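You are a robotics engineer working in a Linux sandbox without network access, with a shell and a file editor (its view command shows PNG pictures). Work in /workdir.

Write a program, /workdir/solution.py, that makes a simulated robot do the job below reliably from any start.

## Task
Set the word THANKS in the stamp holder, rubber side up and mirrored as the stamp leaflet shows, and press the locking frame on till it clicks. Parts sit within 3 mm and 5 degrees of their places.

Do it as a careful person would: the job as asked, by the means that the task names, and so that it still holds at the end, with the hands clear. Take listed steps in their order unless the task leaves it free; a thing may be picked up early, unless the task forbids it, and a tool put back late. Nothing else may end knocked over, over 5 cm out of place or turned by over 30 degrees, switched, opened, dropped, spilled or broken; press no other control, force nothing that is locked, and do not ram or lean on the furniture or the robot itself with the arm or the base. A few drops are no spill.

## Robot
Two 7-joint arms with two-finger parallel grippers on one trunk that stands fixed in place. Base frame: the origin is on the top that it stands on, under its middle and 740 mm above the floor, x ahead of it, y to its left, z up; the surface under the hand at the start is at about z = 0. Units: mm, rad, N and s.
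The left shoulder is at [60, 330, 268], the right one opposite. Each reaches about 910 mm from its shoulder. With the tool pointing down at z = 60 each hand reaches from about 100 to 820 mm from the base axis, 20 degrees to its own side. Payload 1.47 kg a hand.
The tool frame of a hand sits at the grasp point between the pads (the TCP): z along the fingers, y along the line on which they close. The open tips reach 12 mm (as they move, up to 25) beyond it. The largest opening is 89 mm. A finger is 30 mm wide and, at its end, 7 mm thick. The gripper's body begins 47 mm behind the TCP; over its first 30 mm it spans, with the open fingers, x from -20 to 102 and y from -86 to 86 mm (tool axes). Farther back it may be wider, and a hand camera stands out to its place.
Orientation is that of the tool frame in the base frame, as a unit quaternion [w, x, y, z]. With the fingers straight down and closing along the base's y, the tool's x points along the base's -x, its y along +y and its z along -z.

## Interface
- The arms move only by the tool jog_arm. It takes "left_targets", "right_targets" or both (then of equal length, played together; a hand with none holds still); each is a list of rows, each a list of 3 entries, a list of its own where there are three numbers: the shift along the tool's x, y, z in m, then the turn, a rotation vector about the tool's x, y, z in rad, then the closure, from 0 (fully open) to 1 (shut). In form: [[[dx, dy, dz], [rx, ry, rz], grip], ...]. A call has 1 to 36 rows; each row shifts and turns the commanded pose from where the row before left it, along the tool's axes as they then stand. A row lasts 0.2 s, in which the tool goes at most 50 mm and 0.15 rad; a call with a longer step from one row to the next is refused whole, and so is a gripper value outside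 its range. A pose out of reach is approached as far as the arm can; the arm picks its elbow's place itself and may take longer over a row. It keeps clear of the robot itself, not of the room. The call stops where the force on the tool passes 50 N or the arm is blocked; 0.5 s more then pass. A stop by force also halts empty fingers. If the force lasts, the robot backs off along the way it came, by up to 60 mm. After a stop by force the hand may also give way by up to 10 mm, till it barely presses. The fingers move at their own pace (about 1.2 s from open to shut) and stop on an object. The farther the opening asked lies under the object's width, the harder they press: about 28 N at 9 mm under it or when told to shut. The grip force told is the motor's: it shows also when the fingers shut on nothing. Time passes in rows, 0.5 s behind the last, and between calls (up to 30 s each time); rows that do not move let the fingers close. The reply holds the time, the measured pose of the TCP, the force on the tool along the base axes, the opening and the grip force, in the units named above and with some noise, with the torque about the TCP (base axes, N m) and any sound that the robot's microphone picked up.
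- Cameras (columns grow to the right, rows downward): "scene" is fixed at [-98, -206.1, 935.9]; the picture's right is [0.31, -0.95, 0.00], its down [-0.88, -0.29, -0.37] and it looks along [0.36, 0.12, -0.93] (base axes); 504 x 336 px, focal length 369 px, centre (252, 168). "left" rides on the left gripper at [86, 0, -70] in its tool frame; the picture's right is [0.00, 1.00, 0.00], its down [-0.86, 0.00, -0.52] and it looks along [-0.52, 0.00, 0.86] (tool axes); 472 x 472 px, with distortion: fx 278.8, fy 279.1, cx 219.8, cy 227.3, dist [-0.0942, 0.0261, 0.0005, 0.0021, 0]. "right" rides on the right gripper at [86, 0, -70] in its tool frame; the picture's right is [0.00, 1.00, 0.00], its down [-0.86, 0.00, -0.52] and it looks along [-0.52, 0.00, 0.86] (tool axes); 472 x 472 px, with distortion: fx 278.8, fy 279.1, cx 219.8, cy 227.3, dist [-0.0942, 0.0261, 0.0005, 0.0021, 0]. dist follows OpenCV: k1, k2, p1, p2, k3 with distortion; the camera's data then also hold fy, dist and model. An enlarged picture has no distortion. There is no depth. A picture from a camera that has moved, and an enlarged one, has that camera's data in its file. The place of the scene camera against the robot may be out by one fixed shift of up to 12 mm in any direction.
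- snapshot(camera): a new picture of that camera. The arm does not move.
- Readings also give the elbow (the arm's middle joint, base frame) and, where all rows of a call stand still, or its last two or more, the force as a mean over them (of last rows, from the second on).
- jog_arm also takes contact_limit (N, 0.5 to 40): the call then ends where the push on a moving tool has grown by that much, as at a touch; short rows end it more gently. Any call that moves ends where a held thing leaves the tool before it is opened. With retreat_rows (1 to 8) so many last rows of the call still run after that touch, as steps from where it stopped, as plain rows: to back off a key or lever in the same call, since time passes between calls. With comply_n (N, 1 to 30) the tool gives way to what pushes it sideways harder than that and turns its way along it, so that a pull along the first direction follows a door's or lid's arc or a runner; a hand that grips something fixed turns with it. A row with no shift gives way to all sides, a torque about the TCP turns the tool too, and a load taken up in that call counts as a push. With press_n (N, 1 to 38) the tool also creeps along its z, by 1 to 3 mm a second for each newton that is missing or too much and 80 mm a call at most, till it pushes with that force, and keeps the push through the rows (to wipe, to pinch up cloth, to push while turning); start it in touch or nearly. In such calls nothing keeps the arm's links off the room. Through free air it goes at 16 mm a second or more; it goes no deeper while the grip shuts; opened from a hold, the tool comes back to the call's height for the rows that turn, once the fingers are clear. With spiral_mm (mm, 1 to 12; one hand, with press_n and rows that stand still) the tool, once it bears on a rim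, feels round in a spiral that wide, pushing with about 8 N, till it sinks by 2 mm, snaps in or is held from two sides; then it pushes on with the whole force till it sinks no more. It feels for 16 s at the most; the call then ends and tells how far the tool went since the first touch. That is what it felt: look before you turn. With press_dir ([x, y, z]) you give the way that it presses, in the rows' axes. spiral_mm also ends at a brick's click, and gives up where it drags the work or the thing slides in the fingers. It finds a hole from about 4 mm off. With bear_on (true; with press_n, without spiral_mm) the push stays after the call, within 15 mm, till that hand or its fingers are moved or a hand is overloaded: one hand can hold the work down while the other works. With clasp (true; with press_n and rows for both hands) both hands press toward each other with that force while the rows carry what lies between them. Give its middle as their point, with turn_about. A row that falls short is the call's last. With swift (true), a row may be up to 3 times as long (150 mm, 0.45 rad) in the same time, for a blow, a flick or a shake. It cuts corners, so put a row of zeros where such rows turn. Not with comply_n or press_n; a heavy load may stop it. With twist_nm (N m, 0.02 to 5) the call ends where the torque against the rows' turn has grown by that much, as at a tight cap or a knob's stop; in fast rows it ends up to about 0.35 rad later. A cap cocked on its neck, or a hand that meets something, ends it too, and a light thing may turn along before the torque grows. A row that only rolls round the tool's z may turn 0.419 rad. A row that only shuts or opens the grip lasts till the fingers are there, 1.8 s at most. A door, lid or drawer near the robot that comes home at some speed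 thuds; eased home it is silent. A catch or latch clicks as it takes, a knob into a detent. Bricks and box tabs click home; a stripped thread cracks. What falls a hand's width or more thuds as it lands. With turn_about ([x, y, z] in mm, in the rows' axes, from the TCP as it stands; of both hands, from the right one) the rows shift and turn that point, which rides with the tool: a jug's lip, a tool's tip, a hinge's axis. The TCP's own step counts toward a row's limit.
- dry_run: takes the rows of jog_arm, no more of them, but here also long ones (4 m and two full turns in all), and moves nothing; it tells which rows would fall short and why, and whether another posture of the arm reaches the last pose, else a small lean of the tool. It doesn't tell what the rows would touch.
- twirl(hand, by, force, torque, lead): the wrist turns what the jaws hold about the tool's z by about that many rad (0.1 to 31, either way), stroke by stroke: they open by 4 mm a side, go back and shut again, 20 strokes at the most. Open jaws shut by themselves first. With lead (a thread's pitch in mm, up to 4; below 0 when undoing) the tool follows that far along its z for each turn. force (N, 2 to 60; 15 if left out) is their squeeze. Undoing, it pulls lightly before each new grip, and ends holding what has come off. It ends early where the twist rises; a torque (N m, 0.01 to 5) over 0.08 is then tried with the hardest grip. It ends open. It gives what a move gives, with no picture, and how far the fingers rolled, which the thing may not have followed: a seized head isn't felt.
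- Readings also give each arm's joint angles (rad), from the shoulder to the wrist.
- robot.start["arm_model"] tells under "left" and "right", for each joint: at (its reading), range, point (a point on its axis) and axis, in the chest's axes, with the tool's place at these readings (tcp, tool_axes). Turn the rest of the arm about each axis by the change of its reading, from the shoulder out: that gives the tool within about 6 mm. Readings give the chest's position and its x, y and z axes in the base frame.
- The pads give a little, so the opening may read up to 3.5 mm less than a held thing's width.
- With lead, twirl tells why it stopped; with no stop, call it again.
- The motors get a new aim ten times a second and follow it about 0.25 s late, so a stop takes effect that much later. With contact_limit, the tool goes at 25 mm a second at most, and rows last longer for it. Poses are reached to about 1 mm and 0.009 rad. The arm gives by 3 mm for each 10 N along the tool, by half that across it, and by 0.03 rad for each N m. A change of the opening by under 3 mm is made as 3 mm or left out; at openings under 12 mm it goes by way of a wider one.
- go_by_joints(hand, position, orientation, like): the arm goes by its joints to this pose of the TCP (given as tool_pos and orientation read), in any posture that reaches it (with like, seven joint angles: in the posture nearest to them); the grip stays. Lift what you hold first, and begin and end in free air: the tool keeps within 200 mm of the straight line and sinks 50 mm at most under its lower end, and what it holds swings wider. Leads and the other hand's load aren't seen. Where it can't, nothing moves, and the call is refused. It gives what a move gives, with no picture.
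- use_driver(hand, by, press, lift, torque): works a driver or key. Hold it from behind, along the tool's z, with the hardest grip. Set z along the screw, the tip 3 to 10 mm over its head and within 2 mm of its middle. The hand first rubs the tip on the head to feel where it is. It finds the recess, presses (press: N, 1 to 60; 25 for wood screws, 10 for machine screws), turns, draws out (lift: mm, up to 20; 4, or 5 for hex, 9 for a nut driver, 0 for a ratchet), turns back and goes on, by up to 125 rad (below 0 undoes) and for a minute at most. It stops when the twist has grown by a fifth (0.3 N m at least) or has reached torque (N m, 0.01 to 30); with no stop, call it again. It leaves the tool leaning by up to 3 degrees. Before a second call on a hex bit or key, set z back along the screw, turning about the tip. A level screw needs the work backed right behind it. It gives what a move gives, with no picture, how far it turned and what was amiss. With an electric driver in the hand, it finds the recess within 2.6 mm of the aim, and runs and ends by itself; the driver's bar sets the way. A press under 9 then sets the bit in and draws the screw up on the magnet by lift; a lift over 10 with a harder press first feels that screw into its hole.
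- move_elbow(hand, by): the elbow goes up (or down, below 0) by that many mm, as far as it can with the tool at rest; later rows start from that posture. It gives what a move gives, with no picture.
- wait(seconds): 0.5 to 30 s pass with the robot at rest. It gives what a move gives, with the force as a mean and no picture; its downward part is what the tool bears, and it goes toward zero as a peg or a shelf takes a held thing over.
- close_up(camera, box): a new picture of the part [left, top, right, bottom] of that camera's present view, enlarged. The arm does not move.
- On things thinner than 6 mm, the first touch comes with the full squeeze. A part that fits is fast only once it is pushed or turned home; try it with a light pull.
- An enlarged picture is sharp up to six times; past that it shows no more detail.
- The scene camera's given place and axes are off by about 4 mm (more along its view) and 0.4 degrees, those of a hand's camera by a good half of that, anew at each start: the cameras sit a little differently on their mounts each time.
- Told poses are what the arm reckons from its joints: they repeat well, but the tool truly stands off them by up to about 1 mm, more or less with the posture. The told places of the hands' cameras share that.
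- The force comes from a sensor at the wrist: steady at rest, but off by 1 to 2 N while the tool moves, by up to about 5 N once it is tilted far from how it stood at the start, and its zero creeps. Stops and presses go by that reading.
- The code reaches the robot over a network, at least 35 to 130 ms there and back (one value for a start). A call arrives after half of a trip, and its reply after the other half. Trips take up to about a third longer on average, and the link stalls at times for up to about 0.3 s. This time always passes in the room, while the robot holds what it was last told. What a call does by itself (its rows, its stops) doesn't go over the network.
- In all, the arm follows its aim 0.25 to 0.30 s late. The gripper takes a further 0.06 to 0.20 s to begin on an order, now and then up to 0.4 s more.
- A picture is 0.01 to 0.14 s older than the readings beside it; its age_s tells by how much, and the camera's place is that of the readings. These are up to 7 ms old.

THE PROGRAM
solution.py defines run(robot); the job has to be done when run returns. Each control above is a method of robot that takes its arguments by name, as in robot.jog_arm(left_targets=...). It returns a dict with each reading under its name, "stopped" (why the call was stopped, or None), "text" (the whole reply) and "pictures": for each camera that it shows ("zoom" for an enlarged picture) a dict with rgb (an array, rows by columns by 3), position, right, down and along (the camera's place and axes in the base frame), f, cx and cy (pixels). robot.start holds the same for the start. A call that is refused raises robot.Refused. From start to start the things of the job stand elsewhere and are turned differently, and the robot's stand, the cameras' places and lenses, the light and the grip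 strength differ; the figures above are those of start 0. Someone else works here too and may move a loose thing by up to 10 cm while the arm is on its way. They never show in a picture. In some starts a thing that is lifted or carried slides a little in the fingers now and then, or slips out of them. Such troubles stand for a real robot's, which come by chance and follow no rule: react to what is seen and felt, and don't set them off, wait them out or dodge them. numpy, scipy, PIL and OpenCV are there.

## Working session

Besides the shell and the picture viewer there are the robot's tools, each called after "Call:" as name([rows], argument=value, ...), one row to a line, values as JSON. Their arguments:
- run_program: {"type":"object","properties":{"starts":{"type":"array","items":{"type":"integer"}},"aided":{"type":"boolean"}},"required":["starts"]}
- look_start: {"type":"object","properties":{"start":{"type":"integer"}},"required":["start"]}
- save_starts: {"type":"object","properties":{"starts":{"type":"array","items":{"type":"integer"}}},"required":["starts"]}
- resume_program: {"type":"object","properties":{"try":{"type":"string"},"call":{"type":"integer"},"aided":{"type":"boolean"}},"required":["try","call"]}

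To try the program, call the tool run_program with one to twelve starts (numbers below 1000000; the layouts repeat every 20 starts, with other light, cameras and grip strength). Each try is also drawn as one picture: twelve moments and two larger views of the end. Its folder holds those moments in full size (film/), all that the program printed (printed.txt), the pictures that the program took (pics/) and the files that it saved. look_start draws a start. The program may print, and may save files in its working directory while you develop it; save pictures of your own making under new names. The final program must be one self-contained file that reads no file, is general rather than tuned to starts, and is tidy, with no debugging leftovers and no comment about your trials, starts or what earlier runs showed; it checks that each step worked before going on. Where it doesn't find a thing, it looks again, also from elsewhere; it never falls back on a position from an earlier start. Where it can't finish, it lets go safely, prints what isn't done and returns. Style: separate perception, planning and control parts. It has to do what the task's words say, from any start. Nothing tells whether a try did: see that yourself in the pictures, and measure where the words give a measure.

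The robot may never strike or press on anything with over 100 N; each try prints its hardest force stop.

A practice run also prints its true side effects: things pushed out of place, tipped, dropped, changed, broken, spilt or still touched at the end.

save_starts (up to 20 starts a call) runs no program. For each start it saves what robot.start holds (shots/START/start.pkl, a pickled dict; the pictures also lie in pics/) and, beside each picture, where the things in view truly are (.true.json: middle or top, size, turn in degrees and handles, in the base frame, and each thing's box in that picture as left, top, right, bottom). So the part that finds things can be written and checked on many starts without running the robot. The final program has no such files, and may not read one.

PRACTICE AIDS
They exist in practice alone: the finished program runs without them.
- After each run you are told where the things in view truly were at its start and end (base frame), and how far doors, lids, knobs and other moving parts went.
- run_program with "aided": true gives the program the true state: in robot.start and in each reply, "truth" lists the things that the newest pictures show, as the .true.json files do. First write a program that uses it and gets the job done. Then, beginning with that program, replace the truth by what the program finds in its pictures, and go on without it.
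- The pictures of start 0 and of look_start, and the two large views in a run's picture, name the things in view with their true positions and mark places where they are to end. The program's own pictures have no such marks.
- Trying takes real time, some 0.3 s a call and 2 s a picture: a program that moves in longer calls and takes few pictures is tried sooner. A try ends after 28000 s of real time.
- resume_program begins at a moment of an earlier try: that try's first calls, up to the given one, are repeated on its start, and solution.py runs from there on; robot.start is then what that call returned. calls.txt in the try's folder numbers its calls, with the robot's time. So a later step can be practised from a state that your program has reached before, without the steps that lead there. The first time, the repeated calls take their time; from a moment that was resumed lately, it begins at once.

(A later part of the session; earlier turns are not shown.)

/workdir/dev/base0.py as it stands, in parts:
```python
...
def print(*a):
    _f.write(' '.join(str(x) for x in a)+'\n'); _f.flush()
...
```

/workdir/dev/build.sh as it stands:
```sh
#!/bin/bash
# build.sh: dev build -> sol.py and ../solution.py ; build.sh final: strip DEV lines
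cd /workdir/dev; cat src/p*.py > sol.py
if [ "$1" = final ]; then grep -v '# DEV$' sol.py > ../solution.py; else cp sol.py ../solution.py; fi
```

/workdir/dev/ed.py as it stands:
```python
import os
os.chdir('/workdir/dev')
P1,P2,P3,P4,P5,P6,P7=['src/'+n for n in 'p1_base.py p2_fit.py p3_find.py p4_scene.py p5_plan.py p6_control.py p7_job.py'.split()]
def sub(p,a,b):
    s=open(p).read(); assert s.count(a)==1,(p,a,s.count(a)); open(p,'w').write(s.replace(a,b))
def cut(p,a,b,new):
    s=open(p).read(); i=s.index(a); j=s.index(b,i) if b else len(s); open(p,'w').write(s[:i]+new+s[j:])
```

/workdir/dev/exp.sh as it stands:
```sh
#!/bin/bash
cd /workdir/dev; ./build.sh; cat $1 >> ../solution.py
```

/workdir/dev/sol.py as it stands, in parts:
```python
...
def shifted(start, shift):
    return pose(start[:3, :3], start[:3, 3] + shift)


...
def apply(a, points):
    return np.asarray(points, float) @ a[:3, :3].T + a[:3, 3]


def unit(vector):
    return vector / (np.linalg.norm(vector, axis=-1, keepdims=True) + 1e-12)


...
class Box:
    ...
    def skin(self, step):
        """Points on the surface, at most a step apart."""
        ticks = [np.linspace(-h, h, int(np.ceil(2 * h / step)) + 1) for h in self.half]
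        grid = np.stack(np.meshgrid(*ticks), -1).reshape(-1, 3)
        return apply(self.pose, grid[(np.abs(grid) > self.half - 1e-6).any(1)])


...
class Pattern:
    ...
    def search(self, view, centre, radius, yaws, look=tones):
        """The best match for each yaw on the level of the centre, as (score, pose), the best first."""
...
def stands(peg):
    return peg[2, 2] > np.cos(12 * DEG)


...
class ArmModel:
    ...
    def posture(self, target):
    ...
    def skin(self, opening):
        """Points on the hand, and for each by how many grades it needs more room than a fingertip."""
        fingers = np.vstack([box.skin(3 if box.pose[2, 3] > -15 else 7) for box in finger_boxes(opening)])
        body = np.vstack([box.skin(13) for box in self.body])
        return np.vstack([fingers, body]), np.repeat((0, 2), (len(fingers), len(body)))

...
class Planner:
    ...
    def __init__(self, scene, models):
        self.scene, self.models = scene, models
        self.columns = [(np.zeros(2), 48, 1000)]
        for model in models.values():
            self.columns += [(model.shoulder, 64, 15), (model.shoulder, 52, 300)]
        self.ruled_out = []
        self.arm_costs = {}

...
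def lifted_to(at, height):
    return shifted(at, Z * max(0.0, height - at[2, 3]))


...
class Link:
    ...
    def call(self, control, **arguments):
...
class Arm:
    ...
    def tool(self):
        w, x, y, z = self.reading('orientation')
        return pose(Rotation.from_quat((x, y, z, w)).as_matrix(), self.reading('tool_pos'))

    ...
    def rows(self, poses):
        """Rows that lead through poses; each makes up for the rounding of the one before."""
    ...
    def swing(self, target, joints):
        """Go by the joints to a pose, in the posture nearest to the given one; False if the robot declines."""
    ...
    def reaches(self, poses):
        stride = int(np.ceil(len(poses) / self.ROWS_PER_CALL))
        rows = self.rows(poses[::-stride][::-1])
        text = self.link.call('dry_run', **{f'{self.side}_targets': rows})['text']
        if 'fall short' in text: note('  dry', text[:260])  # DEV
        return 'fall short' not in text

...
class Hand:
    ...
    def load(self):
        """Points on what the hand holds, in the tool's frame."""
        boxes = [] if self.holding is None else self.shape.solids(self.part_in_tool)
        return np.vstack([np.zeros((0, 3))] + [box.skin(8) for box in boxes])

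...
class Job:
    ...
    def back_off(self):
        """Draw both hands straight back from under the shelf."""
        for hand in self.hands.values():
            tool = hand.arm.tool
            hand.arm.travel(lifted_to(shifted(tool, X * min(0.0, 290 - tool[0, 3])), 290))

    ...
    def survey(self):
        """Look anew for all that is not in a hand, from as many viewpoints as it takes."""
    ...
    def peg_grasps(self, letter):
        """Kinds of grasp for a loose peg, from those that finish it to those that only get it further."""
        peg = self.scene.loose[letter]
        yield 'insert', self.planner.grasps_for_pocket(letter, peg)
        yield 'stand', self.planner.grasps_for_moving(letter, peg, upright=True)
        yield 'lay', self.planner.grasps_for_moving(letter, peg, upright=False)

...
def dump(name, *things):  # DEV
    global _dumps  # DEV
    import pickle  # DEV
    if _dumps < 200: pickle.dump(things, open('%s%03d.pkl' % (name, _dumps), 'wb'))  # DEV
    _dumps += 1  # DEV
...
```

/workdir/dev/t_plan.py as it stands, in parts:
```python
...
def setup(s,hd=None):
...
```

```bash
cd /workdir/dev; ./build.sh; cat > t11.py <<'E'
from t_plan import *
import re,collections
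sc,P,st=setup(14)
out=pickle.load(open('../runs/023_start14/out.pkl','rb'))
print(len(out)); print(out[0][-1]); 
T=collections.defaultdict(list)
for side,col,az,tilt,z,a,b,text in out:
    m=re.search(r'\(row (\d): ([^;]*); short by ([\d.]+) mm and ([\d.]+)',text)
    k=(side,col,tuple(a[:2,3].astype(int).tolist()),tilt,z)
    if not m: T[k].append('%d:?'%az); continue
    if m[1]=='1': T[k].append('%d:r1'%az); continue
    d=float(m[3]); stop=shifted(b,unit(a[:3,3]-b[:3,3])*d)
    pts,g=P.models[side].skin(34); w=apply(stop,pts); r=np.linalg.norm(w[:,:2]-col,axis=1); i=r.argmin()
    T[k].append('%d:%.0f/%.0f@%.0f%s'%(az,d,r[i],w[i,2],'' if 'meet' in m[2] else '!'))
for k,v in T.items(): print(k[0][0],*k[1:],' '.join(v))
E
python3 t11.py
```

```text
210
right hand would fall short: row 2 (row 2: the arm would meet the robot's body; short by 72.0 mm and 0.0 rad; no clear posture reaches the last pose from here)
r (0, 0) (230, -30) 0 35 0:72/6@160 45:84/17@325 90:103/38@135 135:81/22@325 180:123/6@122 270:101/36@135 315:81/19@160
r (0, 0) (230, -30) 0 125 0:48/2@250 45:52/3@415 90:70/8@225 135:52/6@415 180:100/5@182 270:70/6@225 315:52/5@250
r (0, 0) (230, -30) 30 35 0:145/6@199 45:103/18@100 90:87/25@87 135:86/36@169 180:75/18@169 270:103/38@116 315:104/11@118
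r (0, 0) (230, -30) 60 35 0:r1 45:123/34@81 90:100/52@81! 135:91/53@35 180:84/54@35 270:107/44@81 315:132/18@64
r (0, 0) (230, -30) -25 35 0:74/49@138 45:86/47@138 90:103/38@91 135:104/12@316 180:168/7@280 270:90/27@86 315:84/47@138
r (60, 330) (200, 130) 0 35 0:134/67@325 45:143/77@135 90:147/66@122 135:172/54@122 180:134/67@325 270:121/51@160 315:124/56@160
r (60, 330) (200, 130) 0 125 0:148/81@415 45:148/82@225 90:148/66@212 135:175/57@212 180:148/81@225 270:150/80@250 315:150/82@250
r (60, 330) (200, 130) 30 35 0:150/61@110 45:127/65@87 90:115/60@169 135:117/58@169 180:113/70@87 270:215/71@254 315:232/47@265
r (60, 330) (200, 130) 60 35 0:157/65@59 45:237/182@81 90:113/75@35 135:110/79@35 180:111/74@39 270:r1 315:r1
r (60, 330) (200, 130) -25 35 0:116/71@86 45:150/84@85 90:201/63@280 135:214/50@280 180:148/60@114 270:101/64@138 315:98/72@138
r (60, 330) (110, 130) 0 35 0:139/72@135 45:124/56@135 90:170/54@122 135:155/65@122 180:138/70@135 270:121/51@160 315:119/48@160
r (60, 330) (110, 130) 0 125 0:147/79@225 45:146/78@225 90:174/57@212 135:147/59@212 180:147/79@225 270:147/77@250 315:147/75@250
r (60, 330) (110, 130) 30 35 0:139/71@68 45:108/62@87 90:115/55@169 135:113/57@169 180:130/69@87 270:r1 315:206/54@254
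r (60, 330) (110, 130) 60 35 0:r1 45:r1 90:99/67@35 135:108/71@35 180:117/73@81 270:r1 315:r1
r (60, 330) (110, 130) -25 35 0:133/71@86 45:142/58@114 90:206/39@280 135:198/51@280 180:139/71@105 270:88/61@138 315:99/64@138
r (60, -330) (230, -100) 0 35 0:176/109@325! 45:176/108@160! 90:179/109@160! 135:179/113@135! 180:179/112@325! 270:195/106@122 315:176/110@135!
r (60, -330) (230, -100) 0 125 0:122/55@415 45:130/63@250 90:122/53@250 135:134/69@225 180:125/58@415 270:135/63@230! 315:134/69@225
r (60, -330) (230, -100) 30 35 0:222/127@250 45:237/53@265 90:186/59@210 135:149/83@75 180:110/69@87 270:115/62@169 315:128/65@87
r (60, -330) (230, -100) 60 35 0:179/80@64 45:r1 90:206/70@151 135:149/83@81 180:113/76@39 270:115/77@35 315:232/176@81
r (60, -330) (230, -100) -25 35 0:118/74@86! 45:98/72@138 90:106/69@138! 135:131/68@86 180:223/127@279! 270:235/92@280! 315:161/95@110!
l (0, 0) (200, 100) 0 35 0:77/5@160 45:73/6@160 90:87/20@135 180:75/13@140 225:112/17@128 270:87/18@135 315:96/28@135
l (0, 0) (200, 100) 0 125 0:50/5@415 45:47/3@415 90:59/3@225 180:70/10@230 225:47/3@415 270:57/2@225 315:57/2@415
l (0, 0) (200, 100) 30 35 0:117/1@251 45:126/1@301 90:108/33@122 180:81/24@168 225:78/18@168 270:87/40@87 315:106/37@68
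l (0, 0) (200, 100) 60 35 0:161/20@111 45:187/7@130 90:123/46@53 180:89/53@35 225:87/54@35 270:224/185@81 315:r1
l (0, 0) (200, 100) -25 35 0:81/48@138 45:77/49@138 90:88/39@86 180:106/5@311 225:145/6@290 270:105/30@100 315:87/31@86
l (60, 330) (130, 110) 0 35 0:185/117@135! 45:183/114@135! 90:206/92@121! 180:174/105@135! 225:174/106@135! 270:185/113@160! 315:183/111@160!
l (60, 330) (130, 110) 0 125 0:128/60@225 45:126/57@225 90:172/59@211 180:128/59@225 225:124/57@225 270:130/59@250 315:127/55@250
l (60, 330) (130, 110) 30 35 0:173/101@106! 45:126/74@87 90:114/54@168 180:129/70@87 225:195/111@110! 270:r1 315:r1
l (60, 330) (130, 110) 60 35 0:141/70@75 45:r1 90:102/68@35 180:116/76@81 225:156/75@108 270:r1 315:r1
l (60, 330) (130, 110) -25 35 0:143/83@86 45:201/117@114 90:r1 180:185/112@120 225:113/61@86 270:98/69@138! 315:101/67@138!
```

```bash
cd /workdir/dev; python3 - <<'E'
from ed import *
sub(P5,'''        self.columns = [(np.zeros(2), 48, 1000)]
        for model in models.values():
            self.columns += [(model.shoulder, 64, 15), (model.shoulder, 52, 300)]
''','''        self.columns = [(np.zeros(2), 48, 1000)] + [(model.shoulder, 66, 330) for model in models.values()]
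''')
E
cat > e2.py <<'E'


def run(robot):
    import pickle
    job = Job(robot); job.back_off(); job.survey(); out = []
    for L in 'AKST':
        peg = job.scene.loose[L]
        if stands(peg): continue
        for purpose, grasps in job.peg_grasps(L):
            seen = set()
            for g in itertools.islice(grasps, 400):
                k = (g.hand, *np.round(g.tool[:3, :3].ravel(), 2))
                if k in seen or g.hand != 'right': continue
                seen.add(k); arm = job.worker.arm; tool = peg @ g.tool
                texts = []
                for t in (tool, lifted_to(tool, 125)):
                    try: texts.append(job.link.call('dry_run', right_targets=arm.rows([t]))['text'])
                    except Refusal as r: texts.append(str(r))
                ok = None
                if len(seen) < 9:
                    home, hj = arm.tool, arm.joints
                    ok = arm.swing(lifted_to(tool, 125), job.worker.model.posture(lifted_to(tool, 125)))
                    if ok:
                        ok = (ok, arm.reaches([tool])); arm.swing(home, hj)
                out.append((L, purpose, tool, texts, ok))
    pickle.dump(out, open('out.pkl', 'wb'))
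E
./exp.sh e2.py
```

```text
(no output)
```

Call:
run_program(starts=[11,14], aided=true)

```text
start 11: the program ran to its end; ended at 270 s after 131 calls; force stops 0; side effects: none; picture: runs/024_start11/film.png
truly, at the start (base frame, mm): pink letter peg middle [206.0, 192.0, 28.0], turned 14.0 degrees; yellow letter peg middle [288.0, -112.0, 28.0], turned -58.0 degrees; green letter peg middle [73.0, 144.0, 11.0], turned -37.0 degrees; blue letter peg middle [263.0, 174.0, 28.0], turned 105.0 degrees; orange letter peg middle [60.0, 102.0, 11.0], turned 117.0 degrees; locking frame middle [295.0, 50.0, 18.0], turned -88.0 degrees; stamp leaflet middle [475.0, 34.0, 133.0], turned -87.0 degrees; stamp holder middle [209.0, 50.0, 21.0], turned -90.0 degrees; stamp project board middle [227.0, 50.0, 14.0], turned -90.0 degrees; purple scrapbook album middle [517.0, 625.0, 48.0], turned -95.0 degrees; grey scrapbook album middle [517.0, 625.0, 16.0], turned -87.0 degrees
truly, at the end (base frame, mm): pink letter peg middle [206.0, 192.0, 28.0], turned 14.0 degrees; yellow letter peg middle [288.0, -112.0, 28.0], turned -58.0 degrees; green letter peg middle [73.0, 144.0, 11.0], turned -37.0 degrees; blue letter peg middle [263.0, 174.0, 28.0], turned 105.0 degrees; orange letter peg middle [60.0, 102.0, 11.0], turned 117.0 degrees; purple letter peg middle [77.0, -5.0, 10.0], turned -163.0 degrees; locking frame middle [295.0, 50.0, 18.0], turned -88.0 degrees; stamp leaflet middle [475.0, 34.0, 133.0], turned -87.0 degrees; stamp holder middle [209.0, 50.0, 21.0], turned -90.0 degrees; stamp project board middle [227.0, 50.0, 14.0], turned -90.0 degrees

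start 14: the program ran to its end; ended at 212 s after 100 calls; force stops 0; side effects: none; picture: runs/024_start14/film.png
truly, at the start (base frame, mm): pink letter peg middle [88.0, 233.0, 10.0], turned -166.0 degrees; yellow letter peg middle [308.0, -75.0, 28.0], turned -50.0 degrees; green letter peg middle [153.0, -124.0, 28.0], turned 33.0 degrees; blue letter peg middle [196.0, 202.0, 28.0], turned -100.0 degrees; orange letter peg middle [153.0, -27.0, 28.0], turned -117.0 degrees; purple letter peg middle [78.0, -50.0, 11.0], turned -67.0 degrees; locking frame middle [295.0, 50.0, 18.0], turned -88.0 degrees; stamp leaflet middle [474.0, 60.0, 133.0], turned -88.0 degrees; stamp holder middle [209.0, 50.0, 21.0], turned -90.0 degrees; stamp project board middle [227.0, 50.0, 14.0], turned -90.0 degrees
truly, at the end (base frame, mm): pink letter peg middle [88.0, 233.0, 10.0], turned -166.0 degrees; yellow letter peg middle [308.0, -75.0, 28.0], turned -50.0 degrees; green letter peg middle [153.0, -124.0, 28.0], turned 33.0 degrees; blue letter peg middle [196.0, 202.0, 28.0], turned -100.0 degrees; orange letter peg middle [153.0, -27.0, 28.0], turned -117.0 degrees; purple letter peg middle [78.0, -50.0, 11.0], turned -67.0 degrees; locking frame middle [295.0, 50.0, 18.0], turned -88.0 degrees; stamp leaflet middle [474.0, 60.0, 133.0], turned -88.0 degrees; stamp holder middle [209.0, 50.0, 21.0], turned -90.0 degrees; stamp project board middle [227.0, 50.0, 14.0], turned -90.0 degrees
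```

```bash
cd /workdir && dev/build.sh && wc -l dev/src/*.py
```

```text
   334 dev/src/p1_base.py
   178 dev/src/p2_fit.py
   309 dev/src/p3_find.py
    61 dev/src/p4_scene.py
   426 dev/src/p5_plan.py
   159 dev/src/p6_control.py
   625 dev/src/p7_job.py
    26 dev/src/p9_dev.py
  2118 total
```

```bash
cd /workdir && cat dev/src/p1_base.py dev/src/p2_fit.py
```

```text
"""Set THANKS in the stamp holder, mirrored as the leaflet shows, and click the locking frame on.

Parts of the program: geometry, the kit, perception, planning, control, the job.
Lengths are in mm, angles in rad, poses are 4 x 4 matrices in the base frame.
"""
import collections
import functools
import heapq
import itertools
import math
import re
from dataclasses import dataclass, field

import cv2
import numpy as np
from scipy.optimize import least_squares
from scipy.spatial.transform import Rotation

# ======================================================================================
# Geometry
# ======================================================================================

X, Y, Z = np.eye(3)
DEG = np.pi / 180


def turn(vector):
    """The rotation matrix of a rotation vector."""
    x, y, z = map(float, vector)
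    angle = math.sqrt(x * x + y * y + z * z) + 1e-12
    a, b = math.sin(angle) / angle, 2 * (math.sin(angle / 2) / angle) ** 2
    return np.array([[1 - b * (y * y + z * z), b * x * y - a * z, b * x * z + a * y],
                     [b * x * y + a * z, 1 - b * (x * x + z * z), b * y * z - a * x],
                     [b * x * z - a * y, b * y * z + a * x, 1 - b * (x * x + y * y)]])


def turn_vector(matrix):
    return Rotation.from_matrix(matrix[:3, :3]).as_rotvec()


def pose(axes=None, at=(0, 0, 0)):
    result = np.eye(4)
    if axes is not None:
        result[:3, :3] = axes
    result[:3, 3] = at
    return result


def level_pose(x, y, z, yaw):
    return pose(turn(Z * yaw), (x, y, z))


def shifted(start, shift):
    return pose(start[:3, :3], start[:3, 3] + shift)


def inverse(a):
    return pose(a[:3, :3].T, -a[:3, :3].T @ a[:3, 3])


def apply(a, points):
    return np.asarray(points, float) @ a[:3, :3].T + a[:3, 3]


def unit(vector):
    return vector / (np.linalg.norm(vector, axis=-1, keepdims=True) + 1e-12)


def wrap(angle):
    return (angle + np.pi) % (2 * np.pi) - np.pi


def heading(vector):
    return float(np.arctan2(vector[1], vector[0]))


def angle_between(a, b):
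    return float(np.arccos(np.clip(unit(a) @ unit(b), -1, 1)))


def blend(a, b, share):
    return pose(a[:3, :3] @ turn(share * turn_vector(inverse(a) @ b)), a[:3, 3] + share * (b[:3, 3] - a[:3, 3]))


def gap(a, b):
    """Distance and angle between two poses."""
    return np.linalg.norm(a[:3, 3] - b[:3, 3]), np.linalg.norm(turn_vector(inverse(a) @ b))


class Box:
    """A cuboid, given by two corners in a frame of its own."""

    SIGNS = np.array(list(itertools.product((-1, 1), repeat=3)))

    def __init__(self, low, high, frame=None):
        low, high = np.array(low, float), np.array(high, float)
        self.half = np.abs(high - low) / 2
        self.pose = (np.eye(4) if frame is None else frame) @ pose(at=(low + high) / 2)

    def placed(self, frame, grown=0.0):
        return Box(-self.half - grown, self.half + grown, frame @ self.pose)

    def distance(self, points):
        excess = np.abs(apply(inverse(self.pose), points)) - self.half
        return np.linalg.norm(np.maximum(excess, 0), axis=-1) + np.minimum(excess.max(-1), 0)

    def hides(self, points, eye):
        """Whether the box lies between the eye and each point."""
        local = inverse(self.pose)
        start = apply(local, points)
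        way = apply(local, eye) - start
        way[np.abs(way) < 1e-9] = 1e-9
        a, b = (-self.half - start) / way, (self.half - start) / way
        enter, leave = np.minimum(a, b).max(-1), np.maximum(a, b).min(-1)
        return (enter < leave) & (leave > 0) & (enter < 1)

    def corners(self):
        return apply(self.pose, self.SIGNS * self.half)

    def skin(self, step):
        """Points on the surface, at most a step apart."""
        ticks = [np.linspace(-h, h, int(np.ceil(2 * h / step)) + 1) for h in self.half]
        grid = np.stack(np.meshgrid(*ticks), -1).reshape(-1, 3)
        return apply(self.pose, grid[(np.abs(grid) > self.half - 1e-6).any(1)])


class Shape:
    """A solid as boxes, and as the edges that a camera sees of it.

    Each edge point has a direction and the normals of the two faces that meet in it. It shows when
    the number of these faces that look at the eye lies in its range. With light_top, the first
    face is lighter than what lies beyond the edge. A real edge may lie off by the shape's play.
    """

    RIDGE, OUTLINE, GROOVE = (1, 2), (1, 1), (2, 2)

    def __init__(self, step, light_top=False, play=0.2):
        self.step, self.light_top, self.play = step, light_top, play
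        self.boxes = []
        self.table = np.zeros((0, 14))

    def line(self, start, end, face_a, face_b, shows):
        start, end = np.array(start, float), np.array(end, float)
        count = max(2, int(round(np.linalg.norm(end - start) / self.step)))
        points = start + np.outer((np.arange(count) + 0.5) / count, end - start)
        rest = np.r_[unit(end - start), face_a, face_b, shows]
        self.table = np.vstack([self.table, np.hstack([points, np.tile(rest, (count, 1))])])

    def ring(self, half, z, radius, face, shows, middle=(0, 0), sides=(X, -X, Y, -Y), outward=1):
        """The straight parts of a level rectangle with rounded corners."""
        half = np.r_[half, 0]
        for side in sides:
            along = np.cross(Z, side)
            centre = np.r_[middle, z] + side * half
            reach = along * (np.abs(along) @ half - radius - 0.3)
            self.line(centre - reach, centre + reach, face, outward * side, shows)

    def uprights(self, half, low, high, radius, middle=(0, 0)):
        """The outlines of the four rounded upright corners of a prism."""
        for angle in (np.arange(12) + 0.5) * np.pi / 6:
            out, before, after = (turn(Z * (angle + d)) @ X for d in (0, -np.pi / 12, np.pi / 12))
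            foot = np.r_[middle, 0] + np.sign(out) * (np.r_[half, 0] - radius) * (1, 1, 0) + radius * out
            self.line(foot + Z * (low + 0.5), foot + Z * (high - 0.5), before, after, self.OUTLINE)

    def block(self, half, low, high, middle=(0, 0)):
        self.boxes.append(Box(np.r_[np.subtract(middle, half), low], np.r_[np.add(middle, half), high]))

    def edges_seen(self, eye):
        """Points, directions and outward directions of the edges that show from an eye in the shape's frame."""
        return self._edges_seen(tuple(3 * np.round(eye / 3)))

    @functools.lru_cache(maxsize=512)
    def _edges_seen(self, eye):
        view = eye - self.table[:, :3]
        facing = sum(np.einsum('ij,ij->i', self.table[:, k:k + 3], view) > 0 for k in (6, 9))
        rows = self.table[(facing >= self.table[:, 12]) & (facing <= self.table[:, 13])]
        for box in self.boxes:
            rows = rows[~box.placed(np.eye(4), -0.45).hides(rows[:, :3], eye)]
        return rows[:, :3], rows[:, 3:6], rows[:, 9:12]

    def solids(self, at, grown=0.0):
        return [box.placed(at, grown) for box in self.boxes]


# ======================================================================================
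# The kit
# ======================================================================================
# Each part's frame lies in the middle of its underside, z up. A peg's letter has its top
# toward +y. The holder's x runs along the row toward the word's first letter.

WORD = 'THANKS'
BOARD_HALF, MAT_TOP, RAIL_WIDTH, RAIL_TOP = (220.0, 115.0), 10.0, 12.5, 28.0
PEG_FOOT, PEG_BODY, PEG_PAD, PEG_LETTER = (10.0, 12.0), (10.0, 9.0), (8.8, 7.8), (6.0, 6.6)
PEG_SHOULDER, PEG_BODY_TOP, PEG_PAD_TOP, PEG_HEIGHT = 11.6, 33.0, 34.2, 35.6
HOLDER_HALF, HOLDER_HEIGHT = (83.8, 23.0), 22.0
POCKET_HALF, POCKET_PITCH, POCKET_DEPTH = (10.3, 12.3), 23.1, 12.0
FRAME_HALF, FRAME_WINDOW = (88.0, 23.0), (68.3, 9.5)
FRAME_TAB, FRAME_HEIGHT = 10.0, 16.0
LEAFLET_HALF_WIDTH, LEAFLET_DEPTH, LEAFLET_HEIGHT, LEAFLET_LEAN = 210.0, 195.0, 265.0, 28 * DEG

MAT_COLOUR, WOOD_COLOUR, POCKET_COLOUR = (87, 105, 96), (165, 132, 93), (80, 63, 44)
PAPER_COLOUR, TABLE_COLOUR = (195, 195, 195), (167, 155, 134)
# Each peg's paint: its hue, the leeway in hue, and the saturations between which a pixel comes to count.
PAINTS = {'T': (4, 22, 0.18, 0.30), 'H': (83, 12, 0.55, 0.75), 'A': (177, 18, 0.30, 0.42),
          'N': (-116, 20, 0.35, 0.50), 'K': (61, 12, 0.66, 0.80), 'S': (-62, 24, 0.25, 0.38)}

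STROKE_WIDTH = 2.35
_S_HALF = [(-3.9, 3.9), (-2.2, 5.2), (0, 5.5), (2.4, 5.1), (3.8, 3.9), (4.15, 2.4), (3.2, 0.8), (0, 0)]
STROKES = {
    'T': [[(-5, 5.5), (5, 5.5)], [(0, 5.5), (0, -5.5)]],
    'H': [[(-4.5, -5.5), (-4.5, 5.5)], [(4.5, -5.5), (4.5, 5.5)], [(-4.5, 0), (4.5, 0)]],
    'A': [[(-5, -5.5), (0, 5.5), (5, -5.5)], [(-3.5, -2.4), (3.5, -2.4)]],
    'N': [[(-4.5, 5.5), (-4.5, -5.5), (4.5, 5.5), (4.5, -5.5)]],
    'K': [[(4, -5.5), (4, 5.5)], [(4, -1.1), (-4.5, 5.5)], [(1.2, 1.1), (-4.7, -5.5)]],
    'S': [_S_HALF, [(-x, -y) for x, y in _S_HALF]],
}
SAME_UPSIDE_DOWN = 'HNS'


def pocket_x(index):
    return (2.5 - index) * POCKET_PITCH


def seat(letter):
    """A letter's place in the holder's frame."""
    return pose(at=(pocket_x(WORD.index(letter)), 0, HOLDER_HEIGHT - POCKET_DEPTH))


def add_letter(shape, letter, at=np.eye(4)):
    """The raised strokes on a peg's pad, with the edges that lie clear of the other strokes."""
    boxes, edges = [], Shape(shape.step)
    for stroke in STROKES[letter]:
        for start, end in zip(stroke, stroke[1:]):
            way = np.subtract(end, start)
            frame, length, half = at @ level_pose(*start, 0, heading(way)), np.linalg.norm(way), STROKE_WIDTH / 2
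            boxes.append(Box((0, -half, PEG_PAD_TOP - 1), (length, half, PEG_HEIGHT + 1), frame))
            for side, (z, shows) in itertools.product((-1, 1), ((PEG_PAD_TOP, Shape.GROOVE), (PEG_HEIGHT, Shape.OUTLINE))):
                edges.line(*apply(frame, [(0, side * half, z), (length, side * half, z)]), Z, side * frame[:3, 1], shows)
    clear = np.all([box.distance(edges.table[:, :3]) > -0.15 for box in boxes], axis=0)
    shape.table = np.vstack([shape.table, edges.table[clear]])
    shape.boxes += [Box(-box.half + Z, box.half - Z, box.pose) for box in boxes]


def make_peg(letter=None):
    shape = Shape(1.0)
    shape.block(PEG_FOOT, 0, PEG_SHOULDER)
    shape.block(PEG_BODY, PEG_SHOULDER, PEG_BODY_TOP)
    shape.block(PEG_PAD, PEG_BODY_TOP, PEG_PAD_TOP)
    if letter:
        add_letter(shape, letter)
    else:
        shape.block(PEG_LETTER, PEG_PAD_TOP, PEG_HEIGHT)
    shape.ring(PEG_FOOT, 0, 1.2, -Z, Shape.RIDGE)
    shape.ring(PEG_FOOT, PEG_SHOULDER, 1.2, Z, Shape.RIDGE, sides=(Y, -Y))
    shape.ring(PEG_BODY, PEG_SHOULDER, 1.2, Z, Shape.GROOVE, sides=(Y, -Y))
    shape.ring(PEG_BODY, PEG_BODY_TOP, 1.2, Z, Shape.RIDGE)
    shape.ring(PEG_PAD, PEG_BODY_TOP, 1.0, Z, Shape.GROOVE)
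    shape.ring(PEG_PAD, PEG_PAD_TOP, 1.0, Z, Shape.RIDGE)
    shape.uprights(PEG_FOOT, 0, PEG_SHOULDER, 1.2)
    shape.uprights(PEG_BODY, PEG_SHOULDER, PEG_BODY_TOP, 1.2)
    return shape


def make_holder():
    shape = Shape(2.0, light_top=True)
    shape.block(HOLDER_HALF, 0, HOLDER_HEIGHT)
    shape.ring(HOLDER_HALF, HOLDER_HEIGHT, 3.0, Z, Shape.RIDGE)
    for index in range(len(WORD)):
        shape.ring(POCKET_HALF, HOLDER_HEIGHT, 0.5, Z, Shape.RIDGE, (pocket_x(index), 0), outward=-1)
    return shape


def make_row():
    """The heads of the pegs when all are seated, in the holder's frame."""
    shape, floor = Shape(1.5, play=0.45), HOLDER_HEIGHT - POCKET_DEPTH
    for index, letter in enumerate(WORD):
        middle = (pocket_x(index), 0)
        add_letter(shape, letter, seat(letter))
        shape.block(PEG_BODY, HOLDER_HEIGHT, floor + PEG_BODY_TOP, middle)
        shape.block(PEG_PAD, floor + PEG_BODY_TOP, floor + PEG_PAD_TOP, middle)
        shape.ring(PEG_BODY, floor + PEG_BODY_TOP, 1.2, Z, Shape.RIDGE, middle)
        shape.ring(PEG_PAD, floor + PEG_BODY_TOP, 1.0, Z, Shape.GROOVE, middle)
        shape.ring(PEG_PAD, floor + PEG_PAD_TOP, 1.0, Z, Shape.RIDGE, middle)
    return shape


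def make_frame():
    shape = Shape(2.0, light_top=True)
    rail = (FRAME_HALF[1] - FRAME_WINDOW[1]) / 2
    end = (FRAME_HALF[0] - FRAME_WINDOW[0]) / 2
    for sign in (-1, 1):
        shape.block((FRAME_HALF[0], rail), FRAME_TAB, FRAME_HEIGHT, (0, sign * (FRAME_HALF[1] - rail)))
        shape.block((end, FRAME_HALF[1]), FRAME_TAB, FRAME_HEIGHT, (sign * (FRAME_HALF[0] - end), 0))
        shape.block((1.8, 13), 0, FRAME_TAB, (sign * (FRAME_HALF[0] - 1.8), 0))
    shape.ring(FRAME_HALF, FRAME_HEIGHT, 3.0, Z, Shape.RIDGE)
    shape.ring(FRAME_HALF, FRAME_TAB, 3.0, -Z, Shape.OUTLINE)
    shape.ring(FRAME_WINDOW, FRAME_HEIGHT, 0.5, Z, Shape.RIDGE, outward=-1)
    shape.ring(FRAME_WINDOW, FRAME_TAB, 0.5, -Z, Shape.OUTLINE, outward=-1)
    return shape


def make_board():
    shape = Shape(5.0)
    shape.block(BOARD_HALF, 0, MAT_TOP)
    mat_half = (BOARD_HALF[0] - RAIL_WIDTH, BOARD_HALF[1])
    shape.ring(mat_half, MAT_TOP, 0, Z, Shape.RIDGE, sides=(Y, -Y))
    shape.ring(mat_half, MAT_TOP, 0, Z, Shape.GROOVE, sides=(X, -X), outward=-1)
    for sign in (-1, 1):
        half, middle = (RAIL_WIDTH / 2, BOARD_HALF[1]), (sign * (BOARD_HALF[0] - RAIL_WIDTH / 2), 0)
        shape.block(half, MAT_TOP, RAIL_TOP, middle)
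        shape.ring(half, RAIL_TOP, 0, Z, Shape.RIDGE, middle, sides=(X, -X))
    return shape


def make_leaflet():
    """The leaflet on its stand; its frame lies in the middle of its lower edge, y away from the robot."""
    shape = Shape(5.0)
    half = LEAFLET_HALF_WIDTH + 80  # its ends are found only roughly
    for top in np.linspace(0, LEAFLET_HEIGHT, 19)[1:]:
        front = (top - LEAFLET_HEIGHT / 18) * np.tan(LEAFLET_LEAN)
        shape.boxes.append(Box((-half, front, 0), (half, LEAFLET_DEPTH, top)))
    return shape


PEG, HOLDER, ROW, FRAME = make_peg(), make_holder(), make_row(), make_frame()
BOARD, LEAFLET = make_board(), make_leaflet()
LETTERED = {letter: make_peg(letter) for letter in WORD}
PEG_MIDDLE = np.array([0, 0, PEG_HEIGHT / 2])
PEG_CORNERS = np.vstack([box.corners() for box in PEG.boxes])
PEG_SKIN_DEPTH = 1.5
PEG_SKIN = np.vstack([box.skin(6) for box in PEG.solids(np.eye(4), -PEG_SKIN_DEPTH)[:2]] + [Z * (PEG_HEIGHT - PEG_SKIN_DEPTH)])
FRAME_CORNERS = np.array([(x * FRAME_WINDOW[0], y * FRAME_WINDOW[1], FRAME_TAB) for x in (-1, 1) for y in (-1, 1)])
FRAME_SEAT = pose(at=(0, 0, HOLDER_HEIGHT - FRAME_TAB))
HALF_TURN = pose(turn(Z * np.pi))


# ======================================================================================
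# Perception
# ======================================================================================

class View:
    """An undistorted picture with the pose of its camera."""

    def __init__(self, picture, mount_fix=np.eye(4), balance=np.ones(3), blockers=()):
        axes = np.stack([picture['right'], picture['down'], picture['along']], 1)
        self.told = pose(Rotation.from_matrix(axes).as_matrix(), picture['position'])
        self.pose = self.told @ mount_fix
        self.f = float(picture['f'])
        self.centre = np.array([picture['cx'], picture['cy']], float) - 0.5
        self.rgb = np.asarray(picture['rgb'], np.float32) * np.float32(balance)
        self.smooth = cv2.GaussianBlur(self.rgb, (0, 0), 1.1)
        self.size = np.array(self.rgb.shape[1::-1])
        self.blockers = list(blockers)

    @property
    def eye(self):
        return self.pose[:3, 3]

    def project(self, points):
        local = apply(inverse(self.pose), points)
        return self.centre + self.f * local[..., :2] / np.maximum(local[..., 2:], 1e-3)

    def scale(self, point):
        """Pixels per mm at a point."""
        return self.f / max(apply(inverse(self.pose), point)[2], 1.0)

    def rays(self, pixels):
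        flat = (np.asarray(pixels, float) - self.centre) / self.f
        return np.concatenate([flat, np.ones_like(flat[..., :1])], -1) @ self.pose[:3, :3].T

    def on_level(self, pixels, z):
        rays = self.rays(pixels)
        return self.eye + rays * (z - self.eye[2]) / np.minimum(rays[..., 2:], -1e-3)

    def flattened(self, image, frame, reach, step):
        """An image of this view redrawn on a frame's xy plane, so many steps to each side of its origin."""
        corners = np.array([(0, 0), (2, 0), (2, 2), (0, 2)]) * reach
        pixels = self.project(apply(frame, np.c_[(corners - reach) * step, np.zeros(4)]))
        warp = cv2.getPerspectiveTransform(np.float32(pixels), np.float32(corners))
        return cv2.warpPerspective(image, warp, tuple((2 * reach + 1).tolist()), borderMode=cv2.BORDER_REPLICATE)

    def shows(self, points, margin=3, blockers=()):
        pixels = self.project(points)
        seen = ((pixels >= margin) & (pixels <= self.size - 1 - margin)).all(-1)
        for box in [*self.blockers, *blockers]:
            seen &= ~box.hides(points, self.eye)
        return seen


def sample(image, pixels):
    """Values of an image at an array of positions with two leading axes."""
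    pixels = np.asarray(pixels, np.float32)
    return cv2.remap(image, pixels[..., 0], pixels[..., 1], cv2.INTER_LINEAR, borderMode=cv2.BORDER_REPLICATE)


@dataclass
class Matches:
    """Edge points of a shape, and the edges of a picture that they were matched with."""
    points: np.ndarray
    normals: np.ndarray
    targets: np.ndarray
    strength: np.ndarray

    def misses(self, view, at):
        return np.einsum('ij,ij->i', view.project(apply(at, self.points)) - self.targets, self.normals)


def match_edges(view, shape, at, reach, blockers=()):
    """For each visible edge point, the best edge of the picture within a reach (mm) across it."""
    edges = shape.edges_seen(apply(inverse(at), view.eye))
    seen = view.shows(apply(at, edges[0]), blockers=blockers)
    points, directions, outward = (part[seen] for part in edges)
    if len(points) < 4:
        return Matches(points[:0], np.zeros((0, 2)), np.zeros((0, 2)), np.zeros(0))
    pixels = view.project(apply(at, points))
    along = unit(view.project(apply(at, points + 0.2 * directions)) - pixels)
    normals = along[:, ::-1] * (1, -1)
    away = view.project(apply(at, points + 0.2 * outward)) - pixels
    normals *= np.where(np.einsum('ij,ij->i', normals, away) < 0, -1, 1)[:, None]
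    span = max(2.0, reach * view.scale(apply(at, points.mean(0))))
    steps = np.arange(-int(span) - 3, int(span) + 4)
    across = pixels[:, None] + steps[None, :, None] * normals[:, None]
    profile = sum(sample(view.smooth, across + side * along[:, None]) for side in (-2, 0, 2)) / 3
    change = (profile[:, 2:] - profile[:, :-2]) / 2
    slope = np.linalg.norm(change, axis=-1)
    if shape.light_top:
        slope *= np.where(change[..., 0] > 0, 0.2, 1)
    before, here, after = slope[:, :-2], slope[:, 1:-1], slope[:, 2:]
    steps = steps[2:-2]
    rating = np.where((here >= before) & (here > after), here, 0) * np.exp(-0.5 * (steps / (0.7 * span)) ** 2)
    rows, best = np.arange(len(points)), rating.argmax(1)
    a, b, c = before[rows, best], here[rows, best], after[rows, best]
    offset = steps[best] + np.clip(0.5 * (a - c) / np.minimum(a - 2 * b + c, -1e-6), -0.5, 0.5)
    strength = np.where(rating[rows, best] > 0, b, 0)
    return Matches(points, normals, pixels + offset[:, None] * normals, strength)


@dataclass
class Fit:
    """A fitted pose, the share of the visible edge that the pictures confirm, and the fit's looseness."""
    pose: np.ndarray
    support: float
    count: int
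    spread: np.ndarray = field(default_factory=lambda: np.full(6, np.inf))


ON_LEVEL, NEAR_LEVEL, ANY_WAY = (20, 20, 0.01, 1e-4, 1e-4, 0.5), (20, 20, 1, 0.003, 0.003, 0.5), (20, 20, 8, 0.3, 0.3, 0.5)
EDGE_FAINT, EDGE_CLEAR = 1.5, 5.0


def edge_weight(strength):
    return np.clip((strength - EDGE_FAINT) / (EDGE_CLEAR - EDGE_FAINT), 0, 1)


def fit_pose(views, shape, start, freedom=ON_LEVEL, reaches=(2.5, 1.5, 0.8, 0.5), axes=np.eye(3), blockers=(),
             expected=None):
    """Move a shape till its edges lie on those of the views.

    freedom tells how far it may shift along and turn about the given axes from the expected pose.
    """
    middle = shape.table[:, :3].mean(0)
    expected = start if expected is None else expected
    stiffness = np.diag(1 / np.square(freedom))
    at, spread = start.copy(), np.full(6, np.inf)
    for reach in reaches:
        found = [(view, match_edges(view, shape, at, reach, blockers)) for view in views]
        found = [(view, m) for view, m in found if len(m.points)]
        if not found:
            return Fit(start, 0.0, 0)
        for _ in range(4):
            pivot = apply(at, middle)
            drift = np.r_[axes.T @ (pivot - apply(expected, middle)),
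                          axes.T @ turn_vector(at[:3, :3] @ expected[:3, :3].T)]
            normal, pull = stiffness.copy(), -stiffness @ drift
            for view, m in found:
                world = apply(at, m.points)
                local = apply(inverse(view.pose), world)
                lens = np.c_[m.normals, -np.einsum('ij,ij->i', m.normals, local[:, :2]) / local[:, 2]]
                slope = (lens * view.f / local[:, 2:]) @ view.pose[:3, :3].T
                jacobian = np.c_[slope @ axes, np.cross(world - pivot, slope) @ axes]
                miss = m.misses(view, at)
                tolerance = max(0.6, 0.25 * reach * view.scale(pivot))
                weight = edge_weight(m.strength) / (1 + (miss / tolerance) ** 2) ** 2 / (2 * tolerance) ** 2
                normal += jacobian.T @ (jacobian * weight[:, None])
                pull -= jacobian.T @ (miss * weight)
            step = np.linalg.solve(normal, pull)
            at = pose(turn(axes @ step[3:]), pivot + axes @ step[:3]) @ pose(at=-pivot) @ at
        spread = np.sqrt(np.diag(np.linalg.inv(normal)))
    agree = np.concatenate([edge_weight(m.strength) * (np.abs(m.misses(view, at)) < max(1.0, shape.play * view.scale(pivot)))
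                            for view, m in found])
    return Fit(at, float(agree.mean()), len(agree), spread)


def solve_mount(views, fits):
    """The error of a hand camera's told pose, and the holder's pose, from views of it from several sides."""
    found = [match_edges(view, HOLDER, fit.pose, 0.6) for view, fit in zip(views, fits)]
    mean = np.mean([fit.pose[:3, 3] for fit in fits], axis=0)
    yaw = heading(fits[0].pose[:3, 0])
    prior = np.r_[[4.0] * 3, [0.006] * 3, 1e3, 1e3, 1.0, 1.0, np.tile([0.3] * 3 + [0.0015] * 3, len(views))]

    def unpack(v):
        return pose(turn(v[3:6]), v[:3]), level_pose(mean[0] + v[6], mean[1] + v[7], MAT_TOP + v[8], yaw + v[9])

    def residuals(v):
        fix, holder = unpack(v)
        parts = [v / prior]
        for view, m, slack in zip(views, found, v[10:].reshape(-1, 6)):
            seen_at = view.pose @ inverse(view.told @ fix) @ holder @ pose(turn(slack[3:]), slack[:3])
            parts.append(np.arcsinh(m.misses(view, seen_at) / 0.5) * edge_weight(m.strength) * 0.3)
        return np.concatenate(parts)

    return unpack(least_squares(residuals, np.zeros(len(prior)), x_scale=np.minimum(prior, 1)).x)
```

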